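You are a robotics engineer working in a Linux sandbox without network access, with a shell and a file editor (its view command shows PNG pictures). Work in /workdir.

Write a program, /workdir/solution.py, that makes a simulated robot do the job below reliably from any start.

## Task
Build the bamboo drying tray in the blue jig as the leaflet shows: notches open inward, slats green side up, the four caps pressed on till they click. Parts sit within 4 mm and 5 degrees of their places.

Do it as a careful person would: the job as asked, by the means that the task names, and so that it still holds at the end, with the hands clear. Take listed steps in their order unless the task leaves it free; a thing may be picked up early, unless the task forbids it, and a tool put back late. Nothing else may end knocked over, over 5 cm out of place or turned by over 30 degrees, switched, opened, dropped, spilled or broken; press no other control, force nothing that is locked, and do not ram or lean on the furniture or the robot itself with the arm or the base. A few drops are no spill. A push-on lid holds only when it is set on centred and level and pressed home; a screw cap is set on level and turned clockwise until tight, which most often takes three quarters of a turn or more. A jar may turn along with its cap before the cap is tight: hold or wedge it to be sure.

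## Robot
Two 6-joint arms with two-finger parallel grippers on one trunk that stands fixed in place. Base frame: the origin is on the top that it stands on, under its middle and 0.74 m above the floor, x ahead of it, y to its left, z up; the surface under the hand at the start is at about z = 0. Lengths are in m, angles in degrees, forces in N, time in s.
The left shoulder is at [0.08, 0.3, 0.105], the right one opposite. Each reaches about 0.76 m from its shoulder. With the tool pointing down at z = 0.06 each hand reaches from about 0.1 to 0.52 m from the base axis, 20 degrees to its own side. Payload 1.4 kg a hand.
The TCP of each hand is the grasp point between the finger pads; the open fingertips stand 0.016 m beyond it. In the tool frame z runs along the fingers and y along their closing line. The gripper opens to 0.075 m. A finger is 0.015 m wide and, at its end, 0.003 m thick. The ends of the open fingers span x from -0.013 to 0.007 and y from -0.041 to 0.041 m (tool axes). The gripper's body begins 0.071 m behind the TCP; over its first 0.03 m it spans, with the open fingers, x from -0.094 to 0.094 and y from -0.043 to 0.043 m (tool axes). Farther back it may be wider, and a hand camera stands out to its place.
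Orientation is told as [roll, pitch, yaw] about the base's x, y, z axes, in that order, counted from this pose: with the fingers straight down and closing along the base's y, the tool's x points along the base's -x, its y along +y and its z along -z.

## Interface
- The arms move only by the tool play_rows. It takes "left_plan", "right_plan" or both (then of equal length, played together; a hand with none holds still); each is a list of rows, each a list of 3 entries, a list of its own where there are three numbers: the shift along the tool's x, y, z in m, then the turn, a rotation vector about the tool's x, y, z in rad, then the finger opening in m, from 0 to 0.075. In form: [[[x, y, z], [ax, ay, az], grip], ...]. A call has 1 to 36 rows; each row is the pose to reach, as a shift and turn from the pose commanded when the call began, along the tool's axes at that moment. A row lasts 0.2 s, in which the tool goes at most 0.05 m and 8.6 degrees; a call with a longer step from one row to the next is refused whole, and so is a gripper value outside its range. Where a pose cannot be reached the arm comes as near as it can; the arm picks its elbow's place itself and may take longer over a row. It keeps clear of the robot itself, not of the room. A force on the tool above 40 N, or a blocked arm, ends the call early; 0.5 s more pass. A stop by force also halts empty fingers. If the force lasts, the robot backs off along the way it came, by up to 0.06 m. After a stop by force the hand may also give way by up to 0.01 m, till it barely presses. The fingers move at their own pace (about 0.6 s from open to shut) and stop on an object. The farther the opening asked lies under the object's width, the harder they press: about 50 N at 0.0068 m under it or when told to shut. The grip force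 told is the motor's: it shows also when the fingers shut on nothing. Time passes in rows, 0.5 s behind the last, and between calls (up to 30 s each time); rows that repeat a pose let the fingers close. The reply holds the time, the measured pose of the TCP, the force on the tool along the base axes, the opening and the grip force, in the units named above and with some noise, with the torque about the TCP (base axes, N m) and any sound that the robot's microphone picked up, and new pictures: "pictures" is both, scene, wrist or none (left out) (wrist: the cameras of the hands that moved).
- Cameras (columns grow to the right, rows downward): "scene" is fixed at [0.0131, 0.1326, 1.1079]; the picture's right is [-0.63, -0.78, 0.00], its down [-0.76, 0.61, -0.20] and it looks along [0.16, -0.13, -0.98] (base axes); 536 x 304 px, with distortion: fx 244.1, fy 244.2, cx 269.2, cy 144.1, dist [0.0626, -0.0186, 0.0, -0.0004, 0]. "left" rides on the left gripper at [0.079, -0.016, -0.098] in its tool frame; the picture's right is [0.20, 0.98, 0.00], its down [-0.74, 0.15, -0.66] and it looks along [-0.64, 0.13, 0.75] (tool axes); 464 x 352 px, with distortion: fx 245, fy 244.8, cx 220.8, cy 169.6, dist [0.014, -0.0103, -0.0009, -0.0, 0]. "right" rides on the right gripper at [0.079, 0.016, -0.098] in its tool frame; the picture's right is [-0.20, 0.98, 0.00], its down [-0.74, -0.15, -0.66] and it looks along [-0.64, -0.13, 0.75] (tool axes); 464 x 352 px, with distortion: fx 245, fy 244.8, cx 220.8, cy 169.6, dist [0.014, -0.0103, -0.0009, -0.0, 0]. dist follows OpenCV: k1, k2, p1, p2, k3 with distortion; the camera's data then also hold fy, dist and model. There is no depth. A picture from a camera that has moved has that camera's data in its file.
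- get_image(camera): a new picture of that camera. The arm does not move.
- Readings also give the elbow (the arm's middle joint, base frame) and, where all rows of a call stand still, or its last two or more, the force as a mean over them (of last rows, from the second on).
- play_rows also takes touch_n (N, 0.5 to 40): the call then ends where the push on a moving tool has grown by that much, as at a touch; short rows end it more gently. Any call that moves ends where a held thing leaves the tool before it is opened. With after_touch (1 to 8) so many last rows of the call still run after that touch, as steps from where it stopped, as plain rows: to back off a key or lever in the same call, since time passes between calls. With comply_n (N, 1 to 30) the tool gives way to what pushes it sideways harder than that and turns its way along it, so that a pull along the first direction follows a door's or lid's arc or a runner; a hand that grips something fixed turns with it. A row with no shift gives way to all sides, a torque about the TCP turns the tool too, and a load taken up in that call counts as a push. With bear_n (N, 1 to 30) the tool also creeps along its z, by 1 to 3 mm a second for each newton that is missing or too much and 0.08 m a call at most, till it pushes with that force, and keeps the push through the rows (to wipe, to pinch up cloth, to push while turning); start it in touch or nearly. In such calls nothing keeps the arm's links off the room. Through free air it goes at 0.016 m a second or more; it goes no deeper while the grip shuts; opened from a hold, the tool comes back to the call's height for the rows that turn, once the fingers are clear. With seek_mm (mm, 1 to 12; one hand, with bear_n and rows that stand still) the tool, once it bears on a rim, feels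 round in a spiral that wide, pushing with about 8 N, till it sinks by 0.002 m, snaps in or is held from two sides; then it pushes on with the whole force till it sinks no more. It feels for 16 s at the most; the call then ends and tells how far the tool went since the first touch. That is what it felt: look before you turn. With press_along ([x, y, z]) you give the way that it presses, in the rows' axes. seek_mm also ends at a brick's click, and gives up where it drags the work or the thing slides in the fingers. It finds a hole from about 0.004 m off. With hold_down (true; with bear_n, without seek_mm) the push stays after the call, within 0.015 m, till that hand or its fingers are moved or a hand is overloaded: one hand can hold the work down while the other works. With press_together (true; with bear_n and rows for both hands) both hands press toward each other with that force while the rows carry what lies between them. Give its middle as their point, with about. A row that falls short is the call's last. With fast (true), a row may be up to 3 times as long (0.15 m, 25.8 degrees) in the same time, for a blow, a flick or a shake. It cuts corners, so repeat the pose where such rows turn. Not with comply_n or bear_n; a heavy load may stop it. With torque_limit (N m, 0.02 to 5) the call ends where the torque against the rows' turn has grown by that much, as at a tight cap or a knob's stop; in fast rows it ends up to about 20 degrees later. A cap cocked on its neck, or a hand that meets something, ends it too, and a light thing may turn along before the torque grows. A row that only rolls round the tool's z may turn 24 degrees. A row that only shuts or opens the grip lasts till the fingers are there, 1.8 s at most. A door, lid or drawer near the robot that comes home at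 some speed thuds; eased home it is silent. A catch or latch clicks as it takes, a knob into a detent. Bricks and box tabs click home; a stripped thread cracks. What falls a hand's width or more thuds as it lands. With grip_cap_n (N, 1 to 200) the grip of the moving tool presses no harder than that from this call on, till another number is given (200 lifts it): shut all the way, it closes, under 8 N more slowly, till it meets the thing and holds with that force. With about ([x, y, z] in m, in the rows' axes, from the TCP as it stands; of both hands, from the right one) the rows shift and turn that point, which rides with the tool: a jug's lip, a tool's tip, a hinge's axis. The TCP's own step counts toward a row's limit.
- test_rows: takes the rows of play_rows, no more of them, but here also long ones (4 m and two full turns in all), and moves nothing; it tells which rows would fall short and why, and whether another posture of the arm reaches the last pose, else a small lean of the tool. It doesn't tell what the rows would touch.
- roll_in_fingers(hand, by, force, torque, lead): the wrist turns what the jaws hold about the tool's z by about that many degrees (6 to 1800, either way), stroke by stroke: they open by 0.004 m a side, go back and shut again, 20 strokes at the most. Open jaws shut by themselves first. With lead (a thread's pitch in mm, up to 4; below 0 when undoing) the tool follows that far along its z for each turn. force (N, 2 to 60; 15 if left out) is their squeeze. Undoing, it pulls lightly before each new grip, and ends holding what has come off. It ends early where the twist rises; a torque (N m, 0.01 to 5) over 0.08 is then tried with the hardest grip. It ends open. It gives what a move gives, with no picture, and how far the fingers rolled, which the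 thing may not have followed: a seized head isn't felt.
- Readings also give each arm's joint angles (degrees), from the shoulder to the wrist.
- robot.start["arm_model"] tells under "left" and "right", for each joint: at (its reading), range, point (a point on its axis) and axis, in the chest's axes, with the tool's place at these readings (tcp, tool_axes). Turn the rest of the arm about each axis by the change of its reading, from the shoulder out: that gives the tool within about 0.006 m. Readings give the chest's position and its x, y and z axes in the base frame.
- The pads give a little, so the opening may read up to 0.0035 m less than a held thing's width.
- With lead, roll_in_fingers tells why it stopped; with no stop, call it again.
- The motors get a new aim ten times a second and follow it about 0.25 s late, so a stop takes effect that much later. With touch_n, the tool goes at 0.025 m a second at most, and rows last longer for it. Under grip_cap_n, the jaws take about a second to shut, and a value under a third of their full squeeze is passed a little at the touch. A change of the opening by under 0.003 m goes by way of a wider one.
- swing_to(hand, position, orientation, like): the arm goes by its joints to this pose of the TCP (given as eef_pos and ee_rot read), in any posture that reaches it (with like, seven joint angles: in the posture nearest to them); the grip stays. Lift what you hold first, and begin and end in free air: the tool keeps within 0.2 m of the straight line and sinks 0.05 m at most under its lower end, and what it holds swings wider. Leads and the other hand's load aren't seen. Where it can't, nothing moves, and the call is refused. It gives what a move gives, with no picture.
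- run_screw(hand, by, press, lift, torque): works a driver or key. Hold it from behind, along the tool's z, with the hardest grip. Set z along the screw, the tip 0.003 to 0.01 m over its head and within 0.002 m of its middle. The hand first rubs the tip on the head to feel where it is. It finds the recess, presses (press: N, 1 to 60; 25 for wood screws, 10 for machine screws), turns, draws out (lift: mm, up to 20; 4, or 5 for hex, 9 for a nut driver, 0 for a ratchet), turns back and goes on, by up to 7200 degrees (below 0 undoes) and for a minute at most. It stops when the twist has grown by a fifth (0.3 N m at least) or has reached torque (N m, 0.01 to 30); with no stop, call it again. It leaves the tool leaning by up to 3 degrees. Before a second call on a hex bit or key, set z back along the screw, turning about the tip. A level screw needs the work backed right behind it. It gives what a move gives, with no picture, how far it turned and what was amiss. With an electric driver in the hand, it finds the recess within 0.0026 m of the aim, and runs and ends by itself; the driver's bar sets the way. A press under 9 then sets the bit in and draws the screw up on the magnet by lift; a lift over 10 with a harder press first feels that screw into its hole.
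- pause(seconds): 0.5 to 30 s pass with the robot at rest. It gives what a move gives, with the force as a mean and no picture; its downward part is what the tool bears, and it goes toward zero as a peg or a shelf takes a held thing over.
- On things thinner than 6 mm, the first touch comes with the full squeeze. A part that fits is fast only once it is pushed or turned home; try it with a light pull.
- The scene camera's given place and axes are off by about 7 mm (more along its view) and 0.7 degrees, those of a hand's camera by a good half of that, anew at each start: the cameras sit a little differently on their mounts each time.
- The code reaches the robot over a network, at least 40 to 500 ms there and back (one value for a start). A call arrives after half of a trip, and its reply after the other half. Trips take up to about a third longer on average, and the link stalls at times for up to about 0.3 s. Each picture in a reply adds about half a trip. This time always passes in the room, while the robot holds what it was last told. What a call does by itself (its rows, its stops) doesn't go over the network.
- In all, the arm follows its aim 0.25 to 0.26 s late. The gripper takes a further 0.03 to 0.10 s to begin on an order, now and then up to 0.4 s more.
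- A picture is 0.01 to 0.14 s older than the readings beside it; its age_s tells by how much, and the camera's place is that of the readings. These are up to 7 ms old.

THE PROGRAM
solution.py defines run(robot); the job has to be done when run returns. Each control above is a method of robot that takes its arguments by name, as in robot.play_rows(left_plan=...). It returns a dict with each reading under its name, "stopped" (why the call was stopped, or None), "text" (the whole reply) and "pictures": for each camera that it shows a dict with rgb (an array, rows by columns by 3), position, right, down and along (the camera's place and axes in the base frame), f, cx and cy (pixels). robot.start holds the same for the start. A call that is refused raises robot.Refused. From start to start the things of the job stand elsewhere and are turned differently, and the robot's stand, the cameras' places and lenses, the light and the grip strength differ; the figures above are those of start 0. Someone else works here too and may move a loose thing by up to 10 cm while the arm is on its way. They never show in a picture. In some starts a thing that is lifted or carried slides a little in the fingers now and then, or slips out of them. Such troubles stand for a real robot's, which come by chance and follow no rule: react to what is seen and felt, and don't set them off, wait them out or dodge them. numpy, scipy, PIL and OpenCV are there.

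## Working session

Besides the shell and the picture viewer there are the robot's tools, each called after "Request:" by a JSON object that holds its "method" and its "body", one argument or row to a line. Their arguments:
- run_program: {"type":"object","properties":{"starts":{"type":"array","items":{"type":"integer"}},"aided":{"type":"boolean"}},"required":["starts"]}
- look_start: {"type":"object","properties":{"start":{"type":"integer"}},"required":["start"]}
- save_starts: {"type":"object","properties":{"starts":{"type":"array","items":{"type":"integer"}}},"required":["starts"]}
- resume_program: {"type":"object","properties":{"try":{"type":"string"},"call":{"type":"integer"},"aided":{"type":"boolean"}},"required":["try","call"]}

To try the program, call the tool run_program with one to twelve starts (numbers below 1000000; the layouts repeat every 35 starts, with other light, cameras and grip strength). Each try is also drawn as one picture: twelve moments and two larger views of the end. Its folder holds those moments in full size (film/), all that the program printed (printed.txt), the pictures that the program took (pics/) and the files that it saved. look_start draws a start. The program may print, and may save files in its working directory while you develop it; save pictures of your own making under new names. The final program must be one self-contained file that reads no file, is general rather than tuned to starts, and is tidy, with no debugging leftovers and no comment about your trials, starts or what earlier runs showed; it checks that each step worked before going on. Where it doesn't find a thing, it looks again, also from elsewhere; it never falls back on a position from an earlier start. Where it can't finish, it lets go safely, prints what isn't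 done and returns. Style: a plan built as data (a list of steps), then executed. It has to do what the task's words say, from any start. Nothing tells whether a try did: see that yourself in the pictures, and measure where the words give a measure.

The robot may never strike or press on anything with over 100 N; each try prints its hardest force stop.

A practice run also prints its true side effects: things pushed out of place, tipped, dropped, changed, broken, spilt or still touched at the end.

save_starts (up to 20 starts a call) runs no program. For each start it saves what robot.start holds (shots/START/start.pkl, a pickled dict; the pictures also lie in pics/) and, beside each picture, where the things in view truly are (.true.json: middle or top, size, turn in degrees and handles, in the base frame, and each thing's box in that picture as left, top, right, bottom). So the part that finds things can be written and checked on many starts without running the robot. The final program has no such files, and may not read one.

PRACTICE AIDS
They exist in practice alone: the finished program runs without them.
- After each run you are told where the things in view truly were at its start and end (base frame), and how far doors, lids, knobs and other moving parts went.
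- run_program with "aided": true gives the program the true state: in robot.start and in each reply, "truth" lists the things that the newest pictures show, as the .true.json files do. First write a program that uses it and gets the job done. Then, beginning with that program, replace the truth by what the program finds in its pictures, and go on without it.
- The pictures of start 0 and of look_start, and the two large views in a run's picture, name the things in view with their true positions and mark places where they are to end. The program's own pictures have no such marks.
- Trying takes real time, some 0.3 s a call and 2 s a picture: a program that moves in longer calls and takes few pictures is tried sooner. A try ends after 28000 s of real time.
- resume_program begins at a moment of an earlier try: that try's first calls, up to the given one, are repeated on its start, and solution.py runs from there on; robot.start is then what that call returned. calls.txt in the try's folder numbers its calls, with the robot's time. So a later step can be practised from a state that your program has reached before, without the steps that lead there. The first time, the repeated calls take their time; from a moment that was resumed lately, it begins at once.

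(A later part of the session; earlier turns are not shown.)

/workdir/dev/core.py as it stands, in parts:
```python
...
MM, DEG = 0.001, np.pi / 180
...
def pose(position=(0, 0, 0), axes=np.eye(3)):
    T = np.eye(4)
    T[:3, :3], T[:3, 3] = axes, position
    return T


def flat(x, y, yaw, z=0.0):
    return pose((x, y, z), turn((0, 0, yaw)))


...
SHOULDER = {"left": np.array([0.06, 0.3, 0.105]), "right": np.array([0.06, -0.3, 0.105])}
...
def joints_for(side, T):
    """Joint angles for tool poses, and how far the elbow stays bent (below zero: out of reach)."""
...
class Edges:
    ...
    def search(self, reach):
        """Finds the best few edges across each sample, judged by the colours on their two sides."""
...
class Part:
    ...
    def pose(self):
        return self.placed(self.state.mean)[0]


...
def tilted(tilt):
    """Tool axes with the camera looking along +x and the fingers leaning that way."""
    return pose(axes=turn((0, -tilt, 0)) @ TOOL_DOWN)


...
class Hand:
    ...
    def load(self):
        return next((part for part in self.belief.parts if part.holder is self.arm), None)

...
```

```bash
cd /workdir; cat src/h_eyes.py src/i_job.py
```

```text
# ---------------------------------------------------------------- looking

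SEEN = 0.42


def squared(T):
    """The jig looks the same both ways round; take the way that faces ahead."""
    return T if T[0, 0] > 0 else T @ HALF_TURN


def ends(kind):
    return np.array([[-SIZE[kind][0] / 2, 0, 0], [SIZE[kind][0] / 2, 0, 0]]) * (kind != "cap")


@dataclass
class Shot:
    hand: Hand
    reply: dict
    picture: Picture
    clear: np.ndarray


class Eyes:
    """Finds the jig and the parts, and keeps their poses up to date."""

    def __init__(self, robot):
        self.robot, self.belief = robot, Belief(robot.start, flat(-0.3, 0.1, 0))
        self.foreign, self.bare = np.zeros(CELLS, np.float32), np.zeros(CELLS, np.uint8)
        self.hands = {side: Hand(robot, self.belief, side, self.foreign) for side in SHOULDER}
        self.lenses, self.clear = {}, {}

    def use(self, side):
        for other in self.hands.values():
            if other.side != side:
                other.park()
        return self.hands[side]

    def picture(self, hand):
        pictures = hand.reply.get("pictures") or {}
        if hand.side not in pictures:
            pictures = self.robot.get_image(camera=hand.side)["pictures"]
        return Picture(pictures[hand.side])

    def look(self, hand, part=None, doubts=()):
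        """Corrects the state from the hand's picture.  True if it shows the part, within one of these doubts."""
        picture, state = self.picture(hand), self.belief.state
        before, fits = state.cov.copy(), []
        for doubt in doubts or [None]:
            state.cov = before.copy()
            if doubt is not None:
                part.loosen(doubt)
            fits.append(self.belief.fit(hand.arm, picture))
            if fits[-1].score(part) > 0.7:
                break
        state.cov = before
        fit = max(fits, key=lambda fit: fit.score(part) - 0.04 * fits.index(fit))
        log("   look %.2f" % fit.overall, [round(float(fit.score(part)), 2) for fit in fits], fit.scores.get(part, (0, 0))[1])
        note(self, picture, fit, hand)
        if fit.overall > SEEN and fit.score(part) > SEEN:
            self.belief.accept(fit)
            return True
        return False

    def calibrate(self):
        """Learns from the fingers how each camera sits, and draws the arms back."""
        for side, hand in self.hands.items():
            self.belief.accept(self.belief.fit(hand.arm, self.picture(hand), fingers=True))
            hand.grip = 0.0
            inward = hand.aim + [-np.sign(SHOULDER[side][1]) * 8 * DEG, -4 * DEG, 0, 0, 0, 0]
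            hand.go([inward, PARKED, PARKED, PARKED], picture=True)
            hand.parked = True
            picture = self.lenses[side] = self.picture(hand)
            fit = self.belief.fit(hand.arm, picture, fingers=True)
            log("fingers", fit.overall)
            self.clear[side] = past_fingers(picture, self.belief.view(hand.arm, picture, self.belief.state.mean)[0][-3:])

    def scene_chart(self):
        picture, chart = Picture(self.robot.get_image(camera="scene")["pictures"]["scene"]), Chart()
        picture.pose = self.belief.arms["right"].base_pose() @ picture.pose
        chart.add(picture, past_robot(picture, self.belief.arms.values()))
        return chart

    def viewpoints(self, points, sides=SHOULDER):
        """All safe poses to look from, with their cameras' places and how sharply each shows these points."""
        room, views, cameras, sharp = Room(self.belief, self.foreign), [], [], []
        for side in sides:
            hand = self.hands[side]
            tools = hand.arm.base_pose() @ pose(SHOULDER[side] * [1, 1, 0]) @ VIEWS
            tools = tools[(hand.arm.joints(tools)[1] > 2 * DEG) & (room.gap(tools, BODY_POINTS) > 0.03)
                          & (risk(self.foreign, tools) == 0)]
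            camera = tools @ inverse(hand.tool) @ hand.arm.camera(self.belief.state.mean)[0]
            views += [(side, T) for T in tools]
            cameras.append(camera[:, :3, 3])
            sharp.append(sharpness(self.lenses[side], self.clear[side], camera, points)[0])
        return views, np.vstack(cameras), np.vstack(sharp)

    def best_views(self, views, worth, count):
        """The worthiest views, unlike each other."""
        tools = np.array([T for _, T in views])
        for _ in range(count):
            side, T = views[worth.argmax()]
            worth = worth * (1 - 0.8 * np.exp(-(((tools - T)[:, :3] * [1, 1, 1, 10]) ** 2).sum((1, 2))))
            yield side, T

    def shoot(self, side, T):
        hand = self.use(side)
        here = hand.arm.tool_at(hand.aim)
        if hand.grip > 0 and hand.aloft(here)[2, 3] > here[2, 3] + 5 * MM:
            hand.glide(hand.aloft(here))
        hand.grip = 0.0
        hand.travel(T, picture=True)
        picture = self.picture(hand)
        picture.pose = hand.arm.camera(self.belief.state.mean)[0]
        return Shot(hand, hand.reply, picture, self.clear[side] & past_robot(picture, self.belief.arms.values(), hand.arm))

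    def refit(self, shot):
        shot.hand.arm.read(shot.reply)
        fit = self.belief.fit(shot.hand.arm, shot.picture)
        shot.hand.arm.read(shot.hand.reply)
        return fit

    def find_jig(self):
        """Sets the frame on the jig, roughly from the scene camera and then exactly from each hand."""
        found = self.scene_chart().find("jig")
        if not found:
            raise Trouble("the jig is not to be seen")
        for arm in self.belief.arms.values():
            arm.anchor = inverse(squared(found[0][1])) @ arm.anchor
        self.foreign[:] = self.scene_chart().foreign()
        shots = []
        for side in ("left", "right"):
            views, _, sharp = self.viewpoints(SHAPES["jig"].samples[::40, :3], [side])
            good = 0
            for view in self.best_views(views, np.minimum(sharp, 0.5).sum(1), 7):
                shot = self.shoot(*view)
                fit = self.refit(shot)
                log("jig view", side, round(fit.overall, 2))
                if fit.overall > 0.55:
                    self.belief.accept(fit)
                    shots.append(shot)
                    good += 1
                if good == 3:
                    break
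            else:
                raise Trouble(f"the {side} camera does not find the jig")
        return shots

    def survey(self, centre=(0, 0), radius=1.0, shots=(), seed=0):
        """Looks over the table round a point, sharply enough to tell every part, and finds those that are missing."""
        points, chance = GRID[::12, ::12].reshape(-1, 3), np.random.default_rng(seed)
        reach = np.min([np.linalg.norm(points - hand.foot, axis=1) for hand in self.hands.values()], 0)
        behind = points[:, 0] < self.hands["left"].foot[0] - 0.1
        points = points[(reach < 0.76) & ~behind & (np.abs(points[:, 1]) < 0.5) & (self.foreign[cells_of(points)] == 0)
                        & (np.linalg.norm(points[:, :2] - centre, axis=1) < radius)]
        views, _, sharp = self.viewpoints(points)
        sharp = np.clip(sharp - 0.2, 0, 0.3 if radius > 0.3 else 0.6) * chance.uniform(0.85, 1, (len(views), 1))
        seen, chosen = np.zeros(len(points)), []
        for shot in shots:
            seen = np.maximum(seen, np.clip(sharpness(shot.picture, shot.clear, shot.picture.pose, points)[0] - 0.2, 0, 0.3))
        while len(chosen) < 4 + 12 * radius:
            gain = np.maximum(sharp - seen, 0).sum(1)
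            chosen.append(views[gain.argmax()])
            seen = np.maximum(seen, sharp[gain.argmax()])
        chosen.sort(key=lambda view: (self.hands[view[0]].parked, view[0], self.hands[view[0]].arm.joints(view[1])[0][0]))
        shots = list(shots)
        for view in chosen:
            shots.append(self.shoot(*view))
            fit = self.refit(shots[-1])
            if fit.overall > 0.55:
                self.belief.accept(fit)
        chart = Chart()
        for shot in shots:
            shot.hand.arm.read(shot.reply)
            shot.picture.pose = shot.hand.arm.camera(self.belief.state.mean)[0]
            chart.add(shot.picture, shot.clear)
        for kinds in (("slat", "rail", "batten", "strip"), ("cap",)):
            self.identify(chart, shots, [kind for kind in kinds if self.belief.missing(kind)])
        for shot in shots:
            fit = self.refit(shot)
            if fit.overall > 0.5:
                self.belief.accept(fit)
        return chart

    def identify(self, chart, shots, kinds):
        """Tries what looks like a missing part against the pictures, and keeps what fits best."""
        trials = [(*self.trial(self.belief.missing(kind)[0], T @ way, shots), kind) for kind in kinds
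                  for _, T in chart.find(kind, self.belief.parts)[:len(self.belief.missing(kind)) + 4]
                  for way in ((np.eye(4), HALF_TURN) if kind == "rail" else [np.eye(4)])]
        for score, T, kind in sorted(trials, key=lambda trial: -trial[0]):
            core = underside(kind, -4 * MM, -4 * MM) + 5 * MM * UP
            free = Room(self.belief, self.foreign).clearance(T[None], core)[0] > 0
            log("  trial", kind, round(score, 2), T[:2, 3].round(3), free, bool(self.belief.missing(kind)))
            if score > SEEN and free and self.belief.missing(kind):
                self.belief.missing(kind)[0].put(T, on_table(3 * MM, 1.5 * DEG * (kind != "cap")))

    def trial(self, part, T, shots):
        """How well the part, put about here, fits the pictures that show the place best; and where it then lies."""
        points = apply(T, underside(part.kind))
        worth = [np.sqrt(sharpness(shot.picture, shot.clear, shot.picture.pose, points)[0]).sum() for shot in shots]
        scores = [(0, 4)]
        for i in np.argsort(worth)[::-1][:3]:
            part.put(T, on_table(6 * MM, 2.5 * DEG * (part.kind != "cap")))
            fit = self.refit(shots[i])
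            scores.append(fit.scores.get(part, (0, 0)))
            if scores[-1][0] > SEEN:
                T = part.own_pose(fit.mean)
        part.forget()
        score, count = np.array(scores).T
        return np.average(score, weights=count), T

    def inspect(self, hand, part, doubts):
        """Looks at a part that was set down from its side, where a raised end shows."""
        points = apply(part.pose, ends(part.kind) + SIZE[part.kind][2] * UP)
        views, cameras, sharp = self.viewpoints(np.vstack([points, points.mean(0) + 0.02 * UP]), [hand.side])
        rays = points[None] - cameras[:, None]
        rays /= np.linalg.norm(rays, axis=2, keepdims=True)
        oblique = np.abs(rays @ part.pose[:3, 1]) if part.kind != "cap" else np.linalg.norm(rays[..., :2], axis=2)
        way = np.linalg.norm((np.array([T for _, T in views]) - hand.tool)[:, :3] * [1, 1, 1, 4], axis=(1, 2))
        worth = (sharp.min(1) + 0.05 * sharp.mean(1)) * (0.1 + np.minimum(oblique, 0.55).min(1)) / (4 + way)
        for view in self.best_views(views, worth, 3):
            self.shoot(*view)
            if self.look(hand, part, doubts):
                return True
        return False


VIEWS = np.array([flat(0, 0, swing * DEG) @ flat(radius, 0, roll * DEG, z) @ tilted(tilt * DEG)
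                  for swing, radius, roll, (tilt, z) in
                  product(range(-96, 97, 8), np.arange(0.18, 0.55, 0.06), range(-105, 106, 35),
                          ((0, 0.11), (15, 0.17), (20, 0.11), (28, 0.22)))])


# ---------------------------------------------------------------- the job

@dataclass
class Step:
    kind: str
    x: float
    y: float

    def __str__(self):
        return f"the {self.kind} at x = {self.x:+.3f}, y = {self.y:+.3f} of the jig"


def make_plan():
    """The leaflet's steps in their order."""
    sides = (1, -1)
    return ([Step("batten", 0, s * PIN_Y) for s in sides]
            + [Step("rail", s * PIN_X, 0) for s in sides]
            + [Step("slat", 0, k * PITCH) for k in range(-4, 5)]
            + [Step("strip", s * PIN_X, 0) for s in sides]
            + [Step("cap", s * PIN_X, t * PIN_Y) for s in sides for t in sides])


# For each kind: the height of its underside in place, and how far above that it meets what guides it.
LEVEL = {"batten": 0.012, "rail": 0.026, "slat": 0.0362, "strip": 0.046, "cap": 0.0552}
ENTRY = {"batten": 0.0062, "rail": 0.041, "slat": 0.0081, "strip": 0.021, "cap": 0.0118}
IN_HAND = spread(np.array([1.0, 0.3, 0.7]) * MM, np.array([0.4, 0.7, 0.4]) * DEG)
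CREEP = spread(np.array([0.3, 0.05, 0.2]) * MM, np.array([0.05, 0.2, 0.05]) * DEG)
SLIDE = spread(np.array([6, 0.3, 4]) * MM, np.array([0.4, 5, 0.4]) * DEG)


def askew(shift, angle):
    return spread([shift] * 3, [angle] * 3)


def levelled(T, z):
    return flat(T[0, 3], T[1, 3], yaw_of(T), z)


class Job:
    def __init__(self, robot):
        self.eyes = Eyes(robot)
        self.belief, self.hands = self.eyes.belief, self.eyes.hands

    def placed(self, kind):
        return [part for part in self.belief.parts if part.kind == kind and part.slot]

    def goal(self, step):
        """The pose for this step's part, from where the parts under it truly lie."""
        z = LEVEL[step.kind]
        if step.kind == "batten":
            return flat(step.x, step.y, 0, z)
        if step.kind == "slat":
            rails = sorted(self.placed("rail"), key=lambda rail: rail.slot.x)
            a, b = (apply(rail.pose, [[np.sign(rail.slot.x) * step.y, 0, 0]])[0] for rail in rails)
        else:
            pins = np.vstack([apply(batten.pose, [[-PIN_X, 0, 0], [PIN_X, 0, 0]]) for batten in self.placed("batten")])
            ys = (step.y, step.y) if step.kind == "cap" else (-np.sign(step.x) * PIN_Y, np.sign(step.x) * PIN_Y)
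            a, b = (pins[np.linalg.norm(pins[:, :2] - [step.x, y], axis=1).argmin()] for y in ys)
        return flat(*(a + b)[:2] / 2, np.arctan2(b[1] - a[1], b[0] - a[0]), z)

    def nearest_goal(self, step, T):
        goals = self.goal(step) @ likes(step.kind)
        return goals[np.argmax(goals[:, :2, 0] @ T[:2, 0])]

    def miss(self, part, T):
        """How far each end of the part is from where it would be in this pose."""
        return apply(part.pose, ends(part.kind)) - apply(T, ends(part.kind))

    def choose(self, step):
        """The cheapest move that brings a loose part to this step's place, or nearer to it."""
        loose = [part for part in self.belief.parts if part.kind == step.kind and not part.slot]
        planners = sorted((Planner(self.belief, self.eyes.foreign, self.eyes.bare, part) for part in loose),
                          key=lambda planner: planner.start.min())
        moves = [planner.move_to(self.goal(step) @ likes(step.kind)) for planner in planners[:2]]
        return min(moves, key=lambda move: move.cost, default=None)

    def take(self, move):
        hand, part, width = self.eyes.use(move.side), move.part, SIZE[move.part.kind][1]
        planned, round_ = part.pose, part.kind == "cap"
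        hand.grip = max(move.opening, 0.05)
        hand.travel(raised(planned @ move.tool, 0.04), picture=True)
        if not self.eyes.look(hand, part, [on_table(s * 1.5 * MM, s * 0.7 * DEG * (not round_)) for s in (1, 6)]):
            part.forget()
            raise Trouble(f"the {part.kind} is not where it was")
        if np.abs(self.miss(part, planned)).max() > 5 * MM:
            raise Trouble(f"the {part.kind} has been moved")
        hand.grip = move.opening
        hand.settle(raised(part.pose @ move.tool, SIZE[part.kind][2] + 2 * MM), picture=True)
        self.eyes.look(hand, part)
        hand.settle(part.pose @ move.tool, pace=0.002, shake=0.55)
        log("  at grasp", np.round(step_to(part.pose @ move.tool, hand.tool) * np.repeat([1 / MM, 1 / DEG], 3), 1))
        part.failed.append(hand.tool)
        cover(self.eyes.bare, apply(part.pose, box_corners(part.kind, 0.012)), 1)
        before = hand.tool
        hand.set_grip(0)
        log("  width", hand.arm.opening, np.round(step_to(before, hand.tool) * np.repeat([1 / MM, 1 / DEG], 3), 1))
        if not width - 4 * MM < hand.arm.opening < width + 2 * MM:
            raise Trouble(f"the fingers did not get the {part.kind}")
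        part.put(clamped(inverse(hand.tool) @ part.pose, round_), IN_HAND, hand.arm)
        hand.glide(raised(hand.tool, 0.025), picture=True, pace=0.004)
        self.watch(hand, part)
        part.failed.pop()

    def watch(self, hand, part):
        before = part.own_pose()
        if hand.arm.opening < SIZE[part.kind][1] - 5 * MM or not self.eyes.look(hand, part, [CREEP, SLIDE]):
            raise Trouble(f"the {part.kind} is no longer seen in the hand")
        log("   in hand", np.round(step_to(before, part.own_pose()) * np.repeat([1 / MM, 1 / DEG], 3), 1),
            np.round(part.doubt() * np.repeat([1 / MM, 1 / DEG], 3), 2))

    def put(self, move, step):
        hand, part = self.hands[move.side], move.part
        entry = ENTRY[part.kind] if move.final else 2 * MM

        def target():
            return self.nearest_goal(step, move.target) if move.final else move.target

        def tool(height):
            return raised(target(), height) @ inverse(part.own_pose())

        hand.travel(tool(entry + 0.018), picture=True)
        self.watch(hand, part)
        if move.final:
            for _ in range(5):
                hand.settle(tool(entry + 3 * MM), picture=True)
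                self.watch(hand, part)
                miss = self.miss(part, target())
                log("  miss", np.round(miss / MM, 1).tolist())
                if np.abs(miss[:, :2]).max() < 0.7 * MM:
                    break
        height = entry
        while height > 0:
            height = max(height - (0.009 if height == entry else 0.018), 0)
            hand.settle(tool(height - 1.5 * MM * (height == 0)), picture=True, pace=0.0015, shake=0.55)
            self.watch(hand, part)
            miss = self.miss(part, raised(target(), height))
            log("  down", np.round(miss / MM, 1).tolist(), hand.reply[hand.side + "_wrist_force"])
            if miss[:, 2].mean() > 4 * MM:
                break
        if part.kind == "cap" and move.final:
            for depth in (4, 8, 12, 16, 20, 25, 30):
                hand.heard = ""
                ok = hand.play(hand.line(hand.arm.tool_at(hand.aim), tool(-depth * MM), 0.002))
                log("  press", depth, np.round(self.miss(part, target())[0] / MM, 1), hand.reply[hand.side + "_wrist_force"], "click" in hand.heard, hand.reply["stopped"])
                if "click" in hand.heard or not ok:
                    log(hand.heard)
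                    break
            hand.glide(hand.tool)
        self.release(hand)
        if not self.eyes.inspect(hand, part, [askew(1.5 * MM, DEG), askew(6 * MM, 4 * DEG)]):
            part.forget()
            raise Trouble(f"the {part.kind} is not where it was set down")
        miss = self.miss(part, target())
        log("  result", np.round(miss / MM, 1).tolist(), np.round(part.doubt() * np.repeat([1 / MM, 1 / DEG], 3), 2))
        if np.abs(miss).max() < (2.5 * MM if move.final else 0.02):
            part.put(levelled(part.pose, target()[2, 3]), on_table(0.7 * MM, 0.3 * DEG * (part.kind != "cap")))
            part.slot = step if move.final else None
        for other in self.belief.parts[1:]:
            other.loosen(on_table(0.2 * MM, 0.1 * DEG * (other.kind != "cap")))

    def release(self, hand):
        part = hand.load
        if part:
            part.put(part.pose, askew(0.5 * MM, 0.3 * DEG))
        hand.set_grip(max(hand.grip, hand.arm.opening + 8 * MM))
        hand.settle(raised(hand.tool, 0.02), pace=0.004, shake=0)

    def carry_out(self, step):
        for _ in range(5):
            if any(part.slot is step for part in self.belief.parts):
                return True
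            move = self.choose(step)
            if not move or move.cost >= NEVER:
                return False
            log(f"{step}: {move.side} cost {move.cost:.1f} tilt {np.degrees(np.arccos(-move.tool[2, 2])):.0f} at {move.tool[0, 3]:.3f}",
                f"swing {move.swing / DEG:.0f} opening {move.opening:.3f} final {move.final} call {getattr(self.eyes.robot, 'n', 0)}")
            try:
                self.take(move)
                self.put(move, step)
            except Trouble as trouble:
                log("TROUBLE", trouble)
                self.release(self.hands[move.side])
                if self.belief.missing(step.kind):
                    self.eyes.survey()
        return False

    def run(self, plan):
        eyes = self.eyes
        eyes.calibrate()
        chart = eyes.survey(shots=eyes.find_jig())
        eyes.bare[:] = chart.bare()
        eyes.foreign[:] = np.where(chart.sharp > 0.2, np.minimum(chart.foreign(), grown(eyes.foreign, 0.03)), eyes.foreign)
        for step in plan:
            if not self.carry_out(step):
                print("Not done:", step)
                break
        for hand in self.hands.values():
            hand.park()


def clamped(T, round_):
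    """A part's pose in the tool's frame once the jaws have squared and centred it."""
    across = T[1, :3] * ([1, 1, 0] if round_ else [0, 1, 0])
    across = T[:3, :3] @ across / np.linalg.norm(across)
    axis = np.cross(across, [0, 1, 0])
    T = pose(PAD) @ pose(axes=turn(axis / np.sinc(np.arccos(min(across[1], 1)) / np.pi))) @ pose(-PAD) @ T
    return pose((0, -T[1, 3], 0)) @ T


def log(*words):
    print(*words)


def note(*things):
    pass


def run(robot):
    Job(robot).run(make_plan())
```

```bash
cd /workdir; cat dev/wrap.py dev/make.py dev/replay.py dev/fake.py dev/exp1.py; cat dev/kin.py | tail -60; cat dev/show.py
```

```text
import os;os.environ['OPENBLAS_NUM_THREADS']='1'
import sys; sys.path.insert(0,'/workdir/dev')
import kin,core,shutil
def run(robot):
    shutil.copy('/workdir/dev/core.py','core_used.py')
    core.run(kin.Rec(robot))
import glob,sys
s=''.join(open(f).read() for f in sorted(glob.glob('/workdir/src/*.py'))).rstrip()+'\n'
open('/workdir/dev/core.py','w').write(s)
if len(sys.argv)>1 and sys.argv[1]=='final': open('/workdir/solution.py','w').write(s)
import os;os.environ['OPENBLAS_NUM_THREADS']='1'
import kin,importlib.util,sys,numpy as np
np.set_printoptions(precision=3,suppress=True,linewidth=200)
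class End(BaseException): pass
class Replay:
    class Refused(Exception): pass
    def __init__(s,run,upto=10**9):
        s.L=[l for l in kin.load(f'/workdir/runs/{run}/log.pkl') if l[2] is not None];s.start=s.L[0][2];s.n=0;s.upto=upto
    def note(s,*a,**k): pass
    def __getattr__(s,name):
        def g(**k):
            if s.n+1>=len(s.L) or s.n>=s.upto: raise End()
            s.n+=1;assert s.L[s.n][0]==name,(s.n,name,s.L[s.n][0]);return s.L[s.n][2]
        return g
def used(run):
    sp=importlib.util.spec_from_file_location('core',f'/workdir/runs/{run}/core_used.py');m=importlib.util.module_from_spec(sp);sys.modules['core']=m;sp.loader.exec_module(m);return m
"""kinematic stand-in with flat rendering: only for catching coding errors. usage: fake.py layout [event ...]"""
from replay import *
import time,pickle,copy
import core
from core import *
from t4 import layout
RGB=np.linalg.inv(np.array([[0.3,0.5,0.2],[1,-1,0],[0.5,0.5,-1]]).T)
class Fake:
    class Refused(Exception): pass
    def __init__(s,i,events={}):
        s.start=pickle.load(open(f'../shots/{i}/start.pkl','rb'));s.W,tb,_,_=layout(i);s.n=0;s.np=0;s.t=0;s.events=events;s.picks=0
        s.things=[['jig',np.eye(4),None]]+[[k,T,None] for k,T in tb]
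        while sum(t[0]=='cap' for t in s.things)<4: s.things.append(['cap',flat(-.135,-.05*len(s.things)+.9,0),None])
        s.T={h:tool_reading(s.start,h) for h in SHOULDER};s.w={h:.075 for h in SHOULDER}
        s.mount={h:inverse(s.T[h])@Picture(s.start['pictures'][h]).pose for h in SHOULDER};s.rng=np.random.default_rng(0);s.rays={}
        s.start=dict(s.start);s.start['pictures']=dict(s.start['pictures'],**{h:s.render(h) for h in SHOULDER})
    def world(s,t): return s.W@s.T[t[2]]@t[1] if t[2] else t[1]
    def render(s,h):
        s.np+=1;d=dict(s.start['pictures'][h]);C=s.T[h]@s.mount[h];d.update(position=C[:3,3],right=C[:3,0],down=C[:3,1],along=C[:3,2])
        p=Picture(d);p.pose=s.W@C;tool=s.W@s.T[h];w,H=p.size
        if h not in s.rays: s.rays[h]=p.rays(np.mgrid[0:H,0:w][::-1].reshape(2,-1).T*1.)
        bodies=[(SHAPES[t[0]],s.world(t)) for t in s.things]+[*zip(FINGERS[h],[tool@pose((0,k*s.w[h]/2,0)) for k in(1,-1)]),(PALM,tool)]
        near,paint,facing,_=p.cast(bodies,s.rays[h]);c=PAINT[paint]-(0.72*(1-np.abs(facing))*(paint<HOLE))[:,None]*[1,0,0]
        d['rgb']=(cv2.GaussianBlur((np.exp(c@RGB)-6).reshape(H,w,3),(0,0),.7)+s.rng.normal(0,1.5,(H,w,3))).clip(0,255).astype(np.uint8);return d
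    def get_image(s,camera): return {'pictures':{camera:s.start['pictures']['scene'] if camera=='scene' else s.render(camera)}}
    def rest(s,t):
        T=s.world(t);t[2]=None;z=T[2,3];lv=np.array([0,.012]+[LEVEL[t[0]]]);t[1]=levelled(T,lv[np.abs(lv-z).argmin()])
    def play_rows(s,pictures=None,left_plan=None,right_plan=None,**k):
        s.n+=1;h='left' if left_plan else 'right';rows=left_plan or right_plan;assert len(rows)<=36;T0=last=s.T[h];text='';stopped=None;s.t+=.2*len(rows)+.8
        held=[t for t in s.things if t[2]==h]
        for sh,ro,g in rows:
            T=T0@pose(sh,turn(ro));d=step_to(last,T);assert np.linalg.norm(d[:3])<.05 and np.linalg.norm(d[3:])<8.6*DEG and 0<=g<=.075,d;last=T
            q,bent=joints_for(h,T)
            if bent<0 or (q<LIMITS[:,0]-DEG).any() or (q>LIMITS[:,1]+DEG).any(): print('!! out of reach',np.degrees(q))
            if trunk_distance(h,q)<.1: print('!! trunk',trunk_distance(h,q))
        s.T[h]=T;tool=s.W@T
        if held and g>s.w[h]: s.rest(held[0]);held=[]
        if held and held[0][0]=='cap' and s.world(held[0])[2,3]<.052 and np.abs(np.abs(tool[:2,3])-[PIN_X,PIN_Y]).max()<.02: text='click'
        if not held and g<s.w[h]:
            for t in s.things[1:]:
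                p=apply(inverse(t[1])@tool,[PAD+[0,0,.004]])[0];L,Wd,H=SIZE[t[0]]
                if not t[2] and abs(p[0])<L/2 and abs(p[1])<s.w[h]/2 and 0<p[2]<H+.001 and g<Wd<s.w[h]: t[1]=clamped(inverse(tool)@t[1],t[0]=='cap');t[2]=h;held=[t];s.picks+=1;s.since=s.n;break
        for key in list(s.events):
            if s.events[key](s,h,held): del s.events[key];held=[t for t in s.things if t[2]==h];stopped='lost' if key.startswith('drop') else None
        s.w[h]=SIZE[held[0][0]][1]-.001 if held else g
        r={'stopped':stopped,'text':text,'pictures':{h:s.render(h)} if pictures and not stopped else {}}
        for h in SHOULDER: r.update({h+'_eef_pos':s.T[h][:3,3],h+'_ee_rot':Rotation.from_matrix(s.T[h][:3,:3]@TOOL_DOWN).as_euler('xyz',degrees=True),h+'_gripper_width':s.w[h],h+'_wrist_force':[0,0,0]})
        return r
if __name__=='__main__':
    f=Fake(int(sys.argv[1]));t=time.time();core.run(f);print('calls',f.n,'pics',f.np,'simtime',f.t,'cpu',time.time()-t)
import os;os.environ['OPENBLAS_NUM_THREADS']='1'
import sys; sys.path.insert(0,'/workdir/dev')
import kin,pickle
from core import *
def run(robot):
    R=kin.Rec(robot);B=Belief(R.start,np.eye(4));fo=np.zeros(CELLS,np.float32);rng=np.random.default_rng(1)
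    H={s:Hand(R,B,s,fo) for s in SHOULDER}
    for h in H.values(): h.grip=0;h.go([PARKED]*2)
    out=[]
    if abs(R.start['left_eef_pos'][2]-.1156)<3e-4:
      h=H['right'];O=inverse(forward('right',h.aim)[0])
      for z in(.018,.1):
        for tilt in(-15,0,12,25,40):
          for roll in(0,25,50,80,110,-50):
            rs=np.arange(.30,.039,-.01);Ts=[pose(SHOULDER['right']*[1,1,0])@flat(r,0,roll*DEG,z)@tilted(tilt*DEG) for r in rs]
            st=[step_to(np.eye(4),O@T) for T in Ts]
            try: t=R.test_rows(right_plan=[[s[:3].tolist(),s[3:].tolist(),.03] for s in st])['text']
            except R.Refused as e: t='REF '+str(e)
            out.append((z,tilt,roll,t))
      pickle.dump(out,open('reach.pkl','wb'))
    D=np.array([.25,.6,.4,.25,.37,.3])*DEG;data=[]
    for side,(x,y,hd,tilt) in (('left',(.33,.05,0,20)),('right',(.36,-.1,90,20)),('right',(.3,-.33,0,20)),('left',(.5,.2,-60,36))):
        h=H[side];T0=flat(x,y,hd*DEG,.12)@tilted(tilt*DEG);h.travel(T0);edge=np.array([-D,D])*.8
        for k in range(7):
            T=nudged(T0,np.r_[rng.normal(0,.0015,2),-.004*k,rng.normal(0,.004,3)]);want=h.arm.joints(T)[0]
            for it in range(4):
                q0=h.arm.q;e=want-q0;move=np.abs(e)>.04*DEG
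                cmd=np.where(move,want+edge[(e>0)*1,range(6)],q0+np.clip(h.aim-q0,edge[0]*.7,edge[1]*.7))
                h.go([(cmd+h.aim)/2,cmd]);q=h.arm.q;data.append((side,x,k,it,want,q0,cmd,q,h.reply['time_s']))
                for j in np.flatnonzero(move):
                    s=int(e[j]>0);sg=2*s-1
                    if (q[j]-q0[j])*sg>.05*DEG: edge[s,j]+=.7*(cmd[j]-q[j]-edge[s,j])
                    else: edge[s,j]=cmd[j]-q[j]
        h.park()
    pickle.dump(data,open('fb.pkl','wb'))
def rpy_of(R): return Ro.from_matrix(R@R0).as_euler('xyz',degrees=True)
def T_(R,p):
    T=np.eye(4);T[:3,:3]=R;T[:3,3]=p;return T
def inv(T): return T_(T[:3,:3].T,-T[:3,:3].T@T[:3,3])
def expm(v):
    a=np.linalg.norm(v)
    if a<1e-12: return np.eye(3)
    x,y,z=v/a;K=np.array([[0,-z,y],[z,0,-x],[-y,x,0]])
    return np.eye(3)+np.sin(a)*K+(1-np.cos(a))*K@K
def logm(R): return Ro.from_matrix(R).as_rotvec()
J=[0,1,3,4,5,6]
class Kin:
    def __init__(s,start,h):
        m=start['arm_model'][h];c=np.array(start['chest position'])
        s.q0=np.radians(np.array(m['at'])[J]);s.lim=np.radians(np.array(m['range'])[J])
        s.pt=np.array(m['point'])[J]+c;a=np.array(m['axis'])[J];s.ax=a/np.linalg.norm(a,axis=1)[:,None]
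        s.T0=T_(Ro.from_matrix(np.array(m['tool_axes']).T).as_matrix(),np.array(m['tcp'])+c)
    def fk(s,q,jac=False):
        R=np.eye(3);t=np.zeros(3);P=[];A=[]
        for i in range(6):
            P.append(R@s.pt[i]+t);A.append(R@s.ax[i])
            Ri=expm(s.ax[i]*(q[i]-s.q0[i]));t=t+R@(s.pt[i]-Ri@s.pt[i]);R=R@Ri
        T=T_(R,t)@s.T0
        if not jac: return T
        P=np.array(P);A=np.array(A)
        return T,np.vstack([np.cross(A,T[:3,3]-P).T,A.T]),P,A
    def ik(s,T,q=None,n=60):
        if q is None:
            b=s.pt[0];az=np.arctan2(T[1,3]-b[1],T[0,3]-b[0])
            q=np.radians([0,25,80,70,90,0.]);q[0]=az*s.ax[0][2]
            F=s.fk(q);d=logm(F[:3,:3].T@T[:3,:3]);_,Jm,_,A=s.fk(q,True)
            q[5]=np.clip((F[:3,:3]@d)@A[5],*s.lim[5])
        q=q.copy()
        for _ in range(n):
            F,Jm,_,_=s.fk(q,True)
            e=np.r_[T[:3,3]-F[:3,3],0.2*logm(T[:3,:3]@F[:3,:3].T)];Jm[3:]*=0.2
            if np.linalg.norm(e)<1e-5:break
            d=np.linalg.solve(Jm.T@Jm+1e-4*np.eye(6),Jm.T@e);d*=min(1,0.3/np.abs(d).max())
            q=np.clip(q+d,s.lim[:,0],s.lim[:,1])
        return q,np.linalg.norm(e)
class Rec:
    """records every call for offline study"""
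    def __init__(s,robot,fn='log.pkl'):
        s.r=robot;s.start=robot.start;s.Refused=robot.Refused;s.f=open(fn,'wb');s.n=0
        pickle.dump(('start',{},dict(robot.start)),s.f)
    def note(s,name,**k):
        pickle.dump((name,k,None),s.f);s.f.flush()
    def __getattr__(s,name):
        f=getattr(s.r,name)
        def g(**k):
            r=f(**k);s.n+=1
            pickle.dump((name,k,dict(r)),s.f);s.f.flush()
            return r
        return g
def load(fn):
    out=[]
    with open(fn,'rb') as f:
        while True:
            try: out.append(pickle.load(f))
            except EOFError: return out
import cv2,numpy as np
from mont import mont
def draw(pic,scale=2,text='',flip=True):
    import core as C
    im=cv2.resize(np.ascontiguousarray(pic.image[:,:,::-1].clip(0,255).astype(np.uint8)),None,fx=scale,fy=scale,interpolation=cv2.INTER_CUBIC)
    if hasattr(pic,'edges'):
        E=pic.edges;moved,_=E.measure(pic.bodies);w=E.match(moved,np.full(len(moved),.7))[1]
        T=np.array([T for _,T in pic.bodies])[E.body];u=(pic.pixels(pic.local(C.apply(T,E.point[:,None])[:,0]))+.5)*scale-.5
        for a,o in zip(u,w): cv2.circle(im,tuple(np.round(a*4).astype(int)),3,(0,255,0) if o>.5 else (0,0,255),-1,cv2.LINE_AA,2)
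    if flip: im=np.ascontiguousarray(im[::-1,::-1])
    cv2.putText(im,text,(4,20),0,.6,(0,255,255),1,cv2.LINE_AA)
    return im
```

```bash
cd /workdir/dev; cat > rm.py <<'E'
import pickle,re
out=pickle.load(open('../runs/011_start2/reach.pkl','rb'))
print(out[0][3][:1500])
print(out[10][3][:1500])
E
python3 rm.py
```

```text
right hand would fall short: row 18, 19, 20, 21, 22, 23, 24, 25, 26, 27 (row 18: the arm would meet the robot's body; short by 0.004 m and 0.0 degrees; no clear posture reaches the last pose from here)
right hand would fall short: row 20, 21, 22, 23, 24, 25, 26, 27 (row 20: the arm would meet the robot's body; short by 0.007 m and 0.0 degrees; no clear posture reaches the last pose from here)
```

```bash
cd /workdir/dev; cat > rm.py <<'E'
import pickle,re
from core import *
out=pickle.load(open('../runs/011_start2/reach.pkl','rb'))
for z,tilt,roll,t in out:
    m=re.search(r'short: row ([\d, ]+) \((.*)\)',t)
    if not m: print(z,tilt,roll,'OK',t[:80]);continue
    rows=[int(x) for x in m.group(1).split(',')]
    r=lambda k:.30-.01*(k-1)
    T=pose(SHOULDER['right']*[1,1,0])@flat(r(rows[0]),0,roll*DEG,z)@tilted(tilt*DEG)
    q,b=joints_for('right',T)
    print(z,tilt,roll,'first r=%.2f'%r(rows[0]),'n',len(rows),'last %.2f'%r(rows[-1]),np.degrees(q).round(0),m.group(2)[:110])
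E
python3 rm.py
```

```text
0.018 -15 0 first r=0.13 n 10 last 0.04 [  0.  -0. 135.  60.   0.   0.] row 18: the arm would meet the robot's body; short by 0.004 m and 0.0 degrees; no clear posture reaches the la
0.018 -15 25 first r=0.13 n 10 last 0.04 [ 10.  -2. 136.  60.  -4. -15.] row 18: the arm would meet the robot's body; short by 0.008 m and 0.0 degrees; no clear posture reaches the la
0.018 -15 50 first r=0.11 n 8 last 0.04 [ 22. -10. 143.  59.  -7. -28.] row 20: the arm would meet the robot's body; short by 0.008 m and 0.0 degrees; no clear posture reaches the la
0.018 -15 80 first r=0.09 n 6 last 0.04 [ 39. -22. 151.  62. -10. -40.] row 22: the arm would meet the robot's body; short by 0.006 m and 0.0 degrees; no clear posture reaches the la
0.018 -15 110 first r=0.10 n 7 last 0.04 [ 49. -32. 156.  63. -13. -61.] row 21: the arm would meet the robot's body; short by 0.012 m and 0.0 degrees; no clear posture reaches the la
0.018 -15 -50 first r=0.07 n 4 last 0.04 [-28. -19. 150.  63.   6.  22.] row 24: the arm would meet the robot's body; short by 0.005 m and 0.0 degrees; no clear posture reaches the la
0.018 0 0 first r=0.16 n 13 last 0.04 [  0. -10. 139.  51.   0.   0.] row 15: the arm would meet the robot's body; short by 0.005 m and 0.0 degrees; no clear posture reaches the la
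0.018 0 25 first r=0.15 n 12 last 0.04 [  6. -13. 141.  52.   0. -19.] row 16: the arm would meet the robot's body; short by 0.012 m and 0.0 degrees; no clear posture reaches the la
0.018 0 50 first r=0.11 n 8 last 0.04 [ 14. -26. 149.  57.   0. -36.] row 20: the arm would meet the robot's body; short by 0.008 m and 0.0 degrees; no clear posture reaches the la
0.018 0 80 first r=0.10 n 7 last 0.04 [ 22. -34. 153.  61.   0. -58.] row 21: the arm would meet the robot's body; short by 0.005 m and 0.0 degrees; no clear posture reaches the la
0.018 0 110 first r=0.11 n 8 last 0.04 [ 23. -38. 154.  64.   0. -87.] row 20: the arm would meet the robot's body; short by 0.007 m and 0.0 degrees; no clear posture reaches the la
0.018 0 -50 first r=0.09 n 6 last 0.04 [-16. -32. 152.  60.   0.  34.] row 22: the arm would meet the robot's body; short by 0.006 m and 0.0 degrees; no clear posture reaches the la
0.018 12 0 first r=0.18 n 15 last 0.04 [  0. -18. 144.  42.   0.   0.] row 13: the arm would meet the robot's body; short by 0.011 m and 0.0 degrees; no clear posture reaches the la
0.018 12 25 first r=0.17 n 14 last 0.04 [  1. -20. 145.  44.   5. -23.] row 14: the arm would meet the robot's body; short by 0.012 m and 0.0 degrees; no clear posture reaches the la
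0.018 12 50 first r=0.10 n 7 last 0.04 [  3. -41. 154.  59.   9. -46.] row 21: the arm would meet the robot's body; short by 0.01 m and 0.0 degrees; no clear posture reaches the las
0.018 12 80 first r=0.10 n 7 last 0.04 [  5. -40. 154.  63.  12. -75.] row 21: the arm would meet the robot's body; short by 0.008 m and 0.0 degrees; no clear posture reaches the la
0.018 12 110 first r=0.11 n 8 last 0.04 [   4.  -36.  152.   67.   12. -106.] row 20: the arm would meet the robot's body; short by 0.006 m and 0.0 degrees; no clear posture reaches the la
0.018 12 -50 first r=0.10 n 7 last 0.04 [ -3. -41. 154.  59.  -9.  46.] row 21: the arm would meet the robot's body; short by 0.011 m and 0.0 degrees; no clear posture reaches the la
0.018 25 0 first r=0.19 n 16 last 0.04 [  0. -30. 152.  33.   0.   0.] row 12: the arm would meet the robot's body; short by 0.012 m and 0.0 degrees; no clear posture reaches the la
0.018 25 25 first r=0.18 n 15 last 0.04 [ -5. -31. 152.  37.  12. -27.] row 13: the arm would meet the robot's body; short by 0.013 m and 0.0 degrees; no clear posture reaches the la
0.018 25 50 first r=0.11 n 8 last 0.04 [-14. -47. 156.  59.  22. -62.] row 20: the arm would meet the robot's body; short by 0.01 m and 0.0 degrees; no clear posture reaches the las
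0.018 25 80 first r=0.10 n 7 last 0.04 [-18. -38. 154.  68.  25. -98.] row 21: the arm would meet the robot's body; short by 0.01 m and 0.0 degrees; no clear posture reaches the las
0.018 25 110 first r=0.23 n 20 last 0.04 [  -7.    2.  127.   62.   22. -119.] row 8: joint 6 at its end (1 is at the shoulder); short by 0.01 m and 0.0 degrees; no clear posture reaches th
0.018 25 -50 first r=0.11 n 8 last 0.04 [ 14. -47. 156.  59. -22.  62.] row 20: the arm would meet the robot's body; short by 0.012 m and 0.0 degrees; no clear posture reaches the la
0.018 40 0 first r=0.18 n 15 last 0.04 [  0. -53. 164.  28.   0.   0.] row 13: the arm would meet the robot's body; short by 0.012 m and 0.0 degrees; no clear posture reaches the la
0.018 40 25 first r=0.17 n 14 last 0.04 [-17. -49. 162.  35.  25. -34.] row 14: the arm would meet the robot's body; short by 0.012 m and 0.0 degrees; no clear posture reaches the la
0.018 40 50 first r=0.15 n 12 last 0.04 [-29. -36. 157.  51.  39. -75.] row 16: the arm would meet the robot's body; short by 0.005 m and 0.0 degrees; no clear posture reaches the la
0.018 40 80 first r=0.12 n 9 last 0.04 [ -34.  -21.  150.   70.   36. -120.] row 19: joint 6 at its end (1 is at the shoulder); short by 0.007 m and 0.0 degrees; no clear posture reaches 
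0.018 40 110 first r=0.30 n 27 last 0.04 [ -12.   25.  103.   76.   33. -129.] row 1: joint 6 at its end (1 is at the shoulder); short by 0.018 m and 10.0 degrees; no clear posture reaches 
0.018 40 -50 first r=0.12 n 9 last 0.04 [ 38. -42. 158.  62. -40.  87.] row 19: the arm would meet the robot's body; short by 0.007 m and 0.0 degrees; no clear posture reaches the la
0.1 -15 0 first r=0.08 n 5 last 0.04 [  0. -19. 130.  83.   0.   0.] row 23: the arm would meet the robot's body; short by 0.008 m and 0.0 degrees; no clear posture reaches the la
0.1 -15 25 first r=0.08 n 5 last 0.04 [ 13. -20. 131.  84.  -3. -12.] row 23: the arm would meet the robot's body; short by 0.007 m and 0.0 degrees; no clear posture reaches the la
0.1 -15 50 first r=0.06 n 3 last 0.04 [ 30. -27. 135.  86.  -5. -20.] row 25: the arm would meet the robot's body; short by 0.011 m and 0.0 degrees; no clear posture reaches the la
0.1 -15 80 first r=0.06 n 3 last 0.04 [ 48. -33. 138.  88.  -8. -31.] row 25: the arm would meet the robot's body; short by 0.008 m and 0.0 degrees; no clear posture reaches the la
0.1 -15 110 first r=0.07 n 4 last 0.04 [ 63. -40. 140.  90. -11. -46.] row 24: joint 4 at its end (1 is at the shoulder); short by 0.012 m and 0.0 degrees; no clear posture reaches 
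0.1 -15 -50 first r=0.07 n 4 last 0.04 [-28. -25. 134.  85.   6.  22.] row 24: the arm would meet the robot's body; short by 0.005 m and 0.0 degrees; no clear posture reaches the la
0.1 0 0 first r=0.10 n 7 last 0.04 [  0. -29. 132.  77.   0.   0.] row 21: the arm would meet the robot's body; short by 0.005 m and 0.0 degrees; no clear posture reaches the la
0.1 0 25 first r=0.09 n 6 last 0.04 [  8. -32. 133.  79.   0. -17.] row 22: the arm would meet the robot's body; short by 0.007 m and 0.0 degrees; no clear posture reaches the la
0.1 0 50 first r=0.07 n 4 last 0.04 [ 19. -39. 136.  83.   0. -31.] row 24: the arm would meet the robot's body; short by 0.006 m and 0.0 degrees; no clear posture reaches the la
0.1 0 80 first r=0.06 n 3 last 0.04 [ 33. -45. 138.  87.   0. -47.] row 25: the arm would meet the robot's body; short by 0.012 m and 0.0 degrees; no clear posture reaches the la
0.1 0 110 first r=0.07 n 4 last 0.04 [ 37. -48. 138.  90.   0. -73.] row 24: joint 4 at its end (1 is at the shoulder); short by 0.012 m and 0.0 degrees; no clear posture reaches 
0.1 0 -50 first r=0.07 n 4 last 0.04 [-19. -39. 136.  83.   0.  31.] row 24: the arm would meet the robot's body; short by 0.007 m and 0.0 degrees; no clear posture reaches the la
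0.1 12 0 first r=0.12 n 9 last 0.04 [  0. -37. 134.  70.   0.   0.] row 19: the arm would meet the robot's body; short by 0.012 m and 0.0 degrees; no clear posture reaches the la
0.1 12 25 first r=0.11 n 8 last 0.04 [  2. -39. 135.  73.   5. -23.] row 20: the arm would meet the robot's body; short by 0.014 m and 0.0 degrees; no clear posture reaches the la
0.1 12 50 first r=0.07 n 4 last 0.04 [  5. -49. 137.  83.   8. -45.] row 24: the arm would meet the robot's body; short by 0.011 m and 0.0 degrees; no clear posture reaches the la
0.1 12 80 first r=0.07 n 4 last 0.04 [  7. -48. 137.  87.  11. -73.] row 24: the arm would meet the robot's body; short by 0.008 m and 0.0 degrees; no clear posture reaches the la
0.1 12 110 first r=0.09 n 6 last 0.04 [   5.  -42.  136.   89.   12. -105.] row 22: joint 4 at its end (1 is at the shoulder); short by 0.011 m and 0.0 degrees; no clear posture reaches 
0.1 12 -50 first r=0.07 n 4 last 0.04 [ -5. -49. 137.  83.  -8.  45.] row 24: the arm would meet the robot's body; short by 0.013 m and 0.0 degrees; no clear posture reaches the la
0.1 25 0 first r=0.17 n 14 last 0.04 [  0. -38. 137.  57.   0.   0.] row 14: the arm would meet the robot's body; short by 0.005 m and 0.0 degrees; no clear posture reaches the la
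0.1 25 25 first r=0.15 n 12 last 0.04 [ -6. -41. 137.  62.  13. -29.] row 16: the arm would meet the robot's body; short by 0.012 m and 0.0 degrees; no clear posture reaches the la
0.1 25 50 first r=0.08 n 5 last 0.04 [-21. -52. 138.  85.  24. -69.] row 23: the arm would meet the robot's body; short by 0.007 m and 0.0 degrees; no clear posture reaches the la
0.1 25 80 first r=0.09 n 6 last 0.04 [ -20.  -41.  136.   90.   25. -100.] row 22: joint 4 at its end (1 is at the shoulder); short by 0.009 m and 0.0 degrees; no clear posture reaches 
0.1 25 110 first r=0.23 n 20 last 0.04 [  -7.   -3.  113.   82.   22. -119.] row 8: joint 6 at its end (1 is at the shoulder); short by 0.01 m and 0.0 degrees; no clear posture reaches th
0.1 25 -50 first r=0.08 n 5 last 0.04 [ 21. -52. 138.  85. -24.  69.] row 23: the arm would meet the robot's body; short by 0.006 m and 0.0 degrees; no clear posture reaches the la
0.1 40 0 first r=0.21 n 18 last 0.04 [  0. -44. 144.  40.   0.   0.] row 10: the arm would meet the robot's body; short by 0.005 m and 0.0 degrees; no clear posture reaches the la
0.1 40 25 first r=0.19 n 16 last 0.04 [-14. -44. 143.  48.  24. -32.] row 12: the arm would meet the robot's body; short by 0.008 m and 0.0 degrees; no clear posture reaches the la
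0.1 40 50 first r=0.10 n 7 last 0.04 [-47. -45. 140.  90.  40. -99.] row 21: joint 4 at its end (1 is at the shoulder); short by 0.006 m and 0.0 degrees; no clear posture reaches 
0.1 40 80 first r=0.13 n 10 last 0.04 [ -32.  -25.  133.   89.   37. -117.] row 18: joint 4 at its end (1 is at the shoulder); short by 0.009 m and 0.0 degrees; no clear posture reaches 
0.1 40 110 first r=0.30 n 27 last 0.04 [ -12.   20.   90.   93.   33. -129.] row 1: joint 4, 6 at its end (1 is at the shoulder); short by 0.014 m and 12.0 degrees; no clear posture reach
0.1 40 -50 first r=0.10 n 7 last 0.04 [ 47. -45. 140.  90. -40.  99.] row 21: joint 4 at its end (1 is at the shoulder); short by 0.006 m and 0.0 degrees; no clear posture reaches 
```

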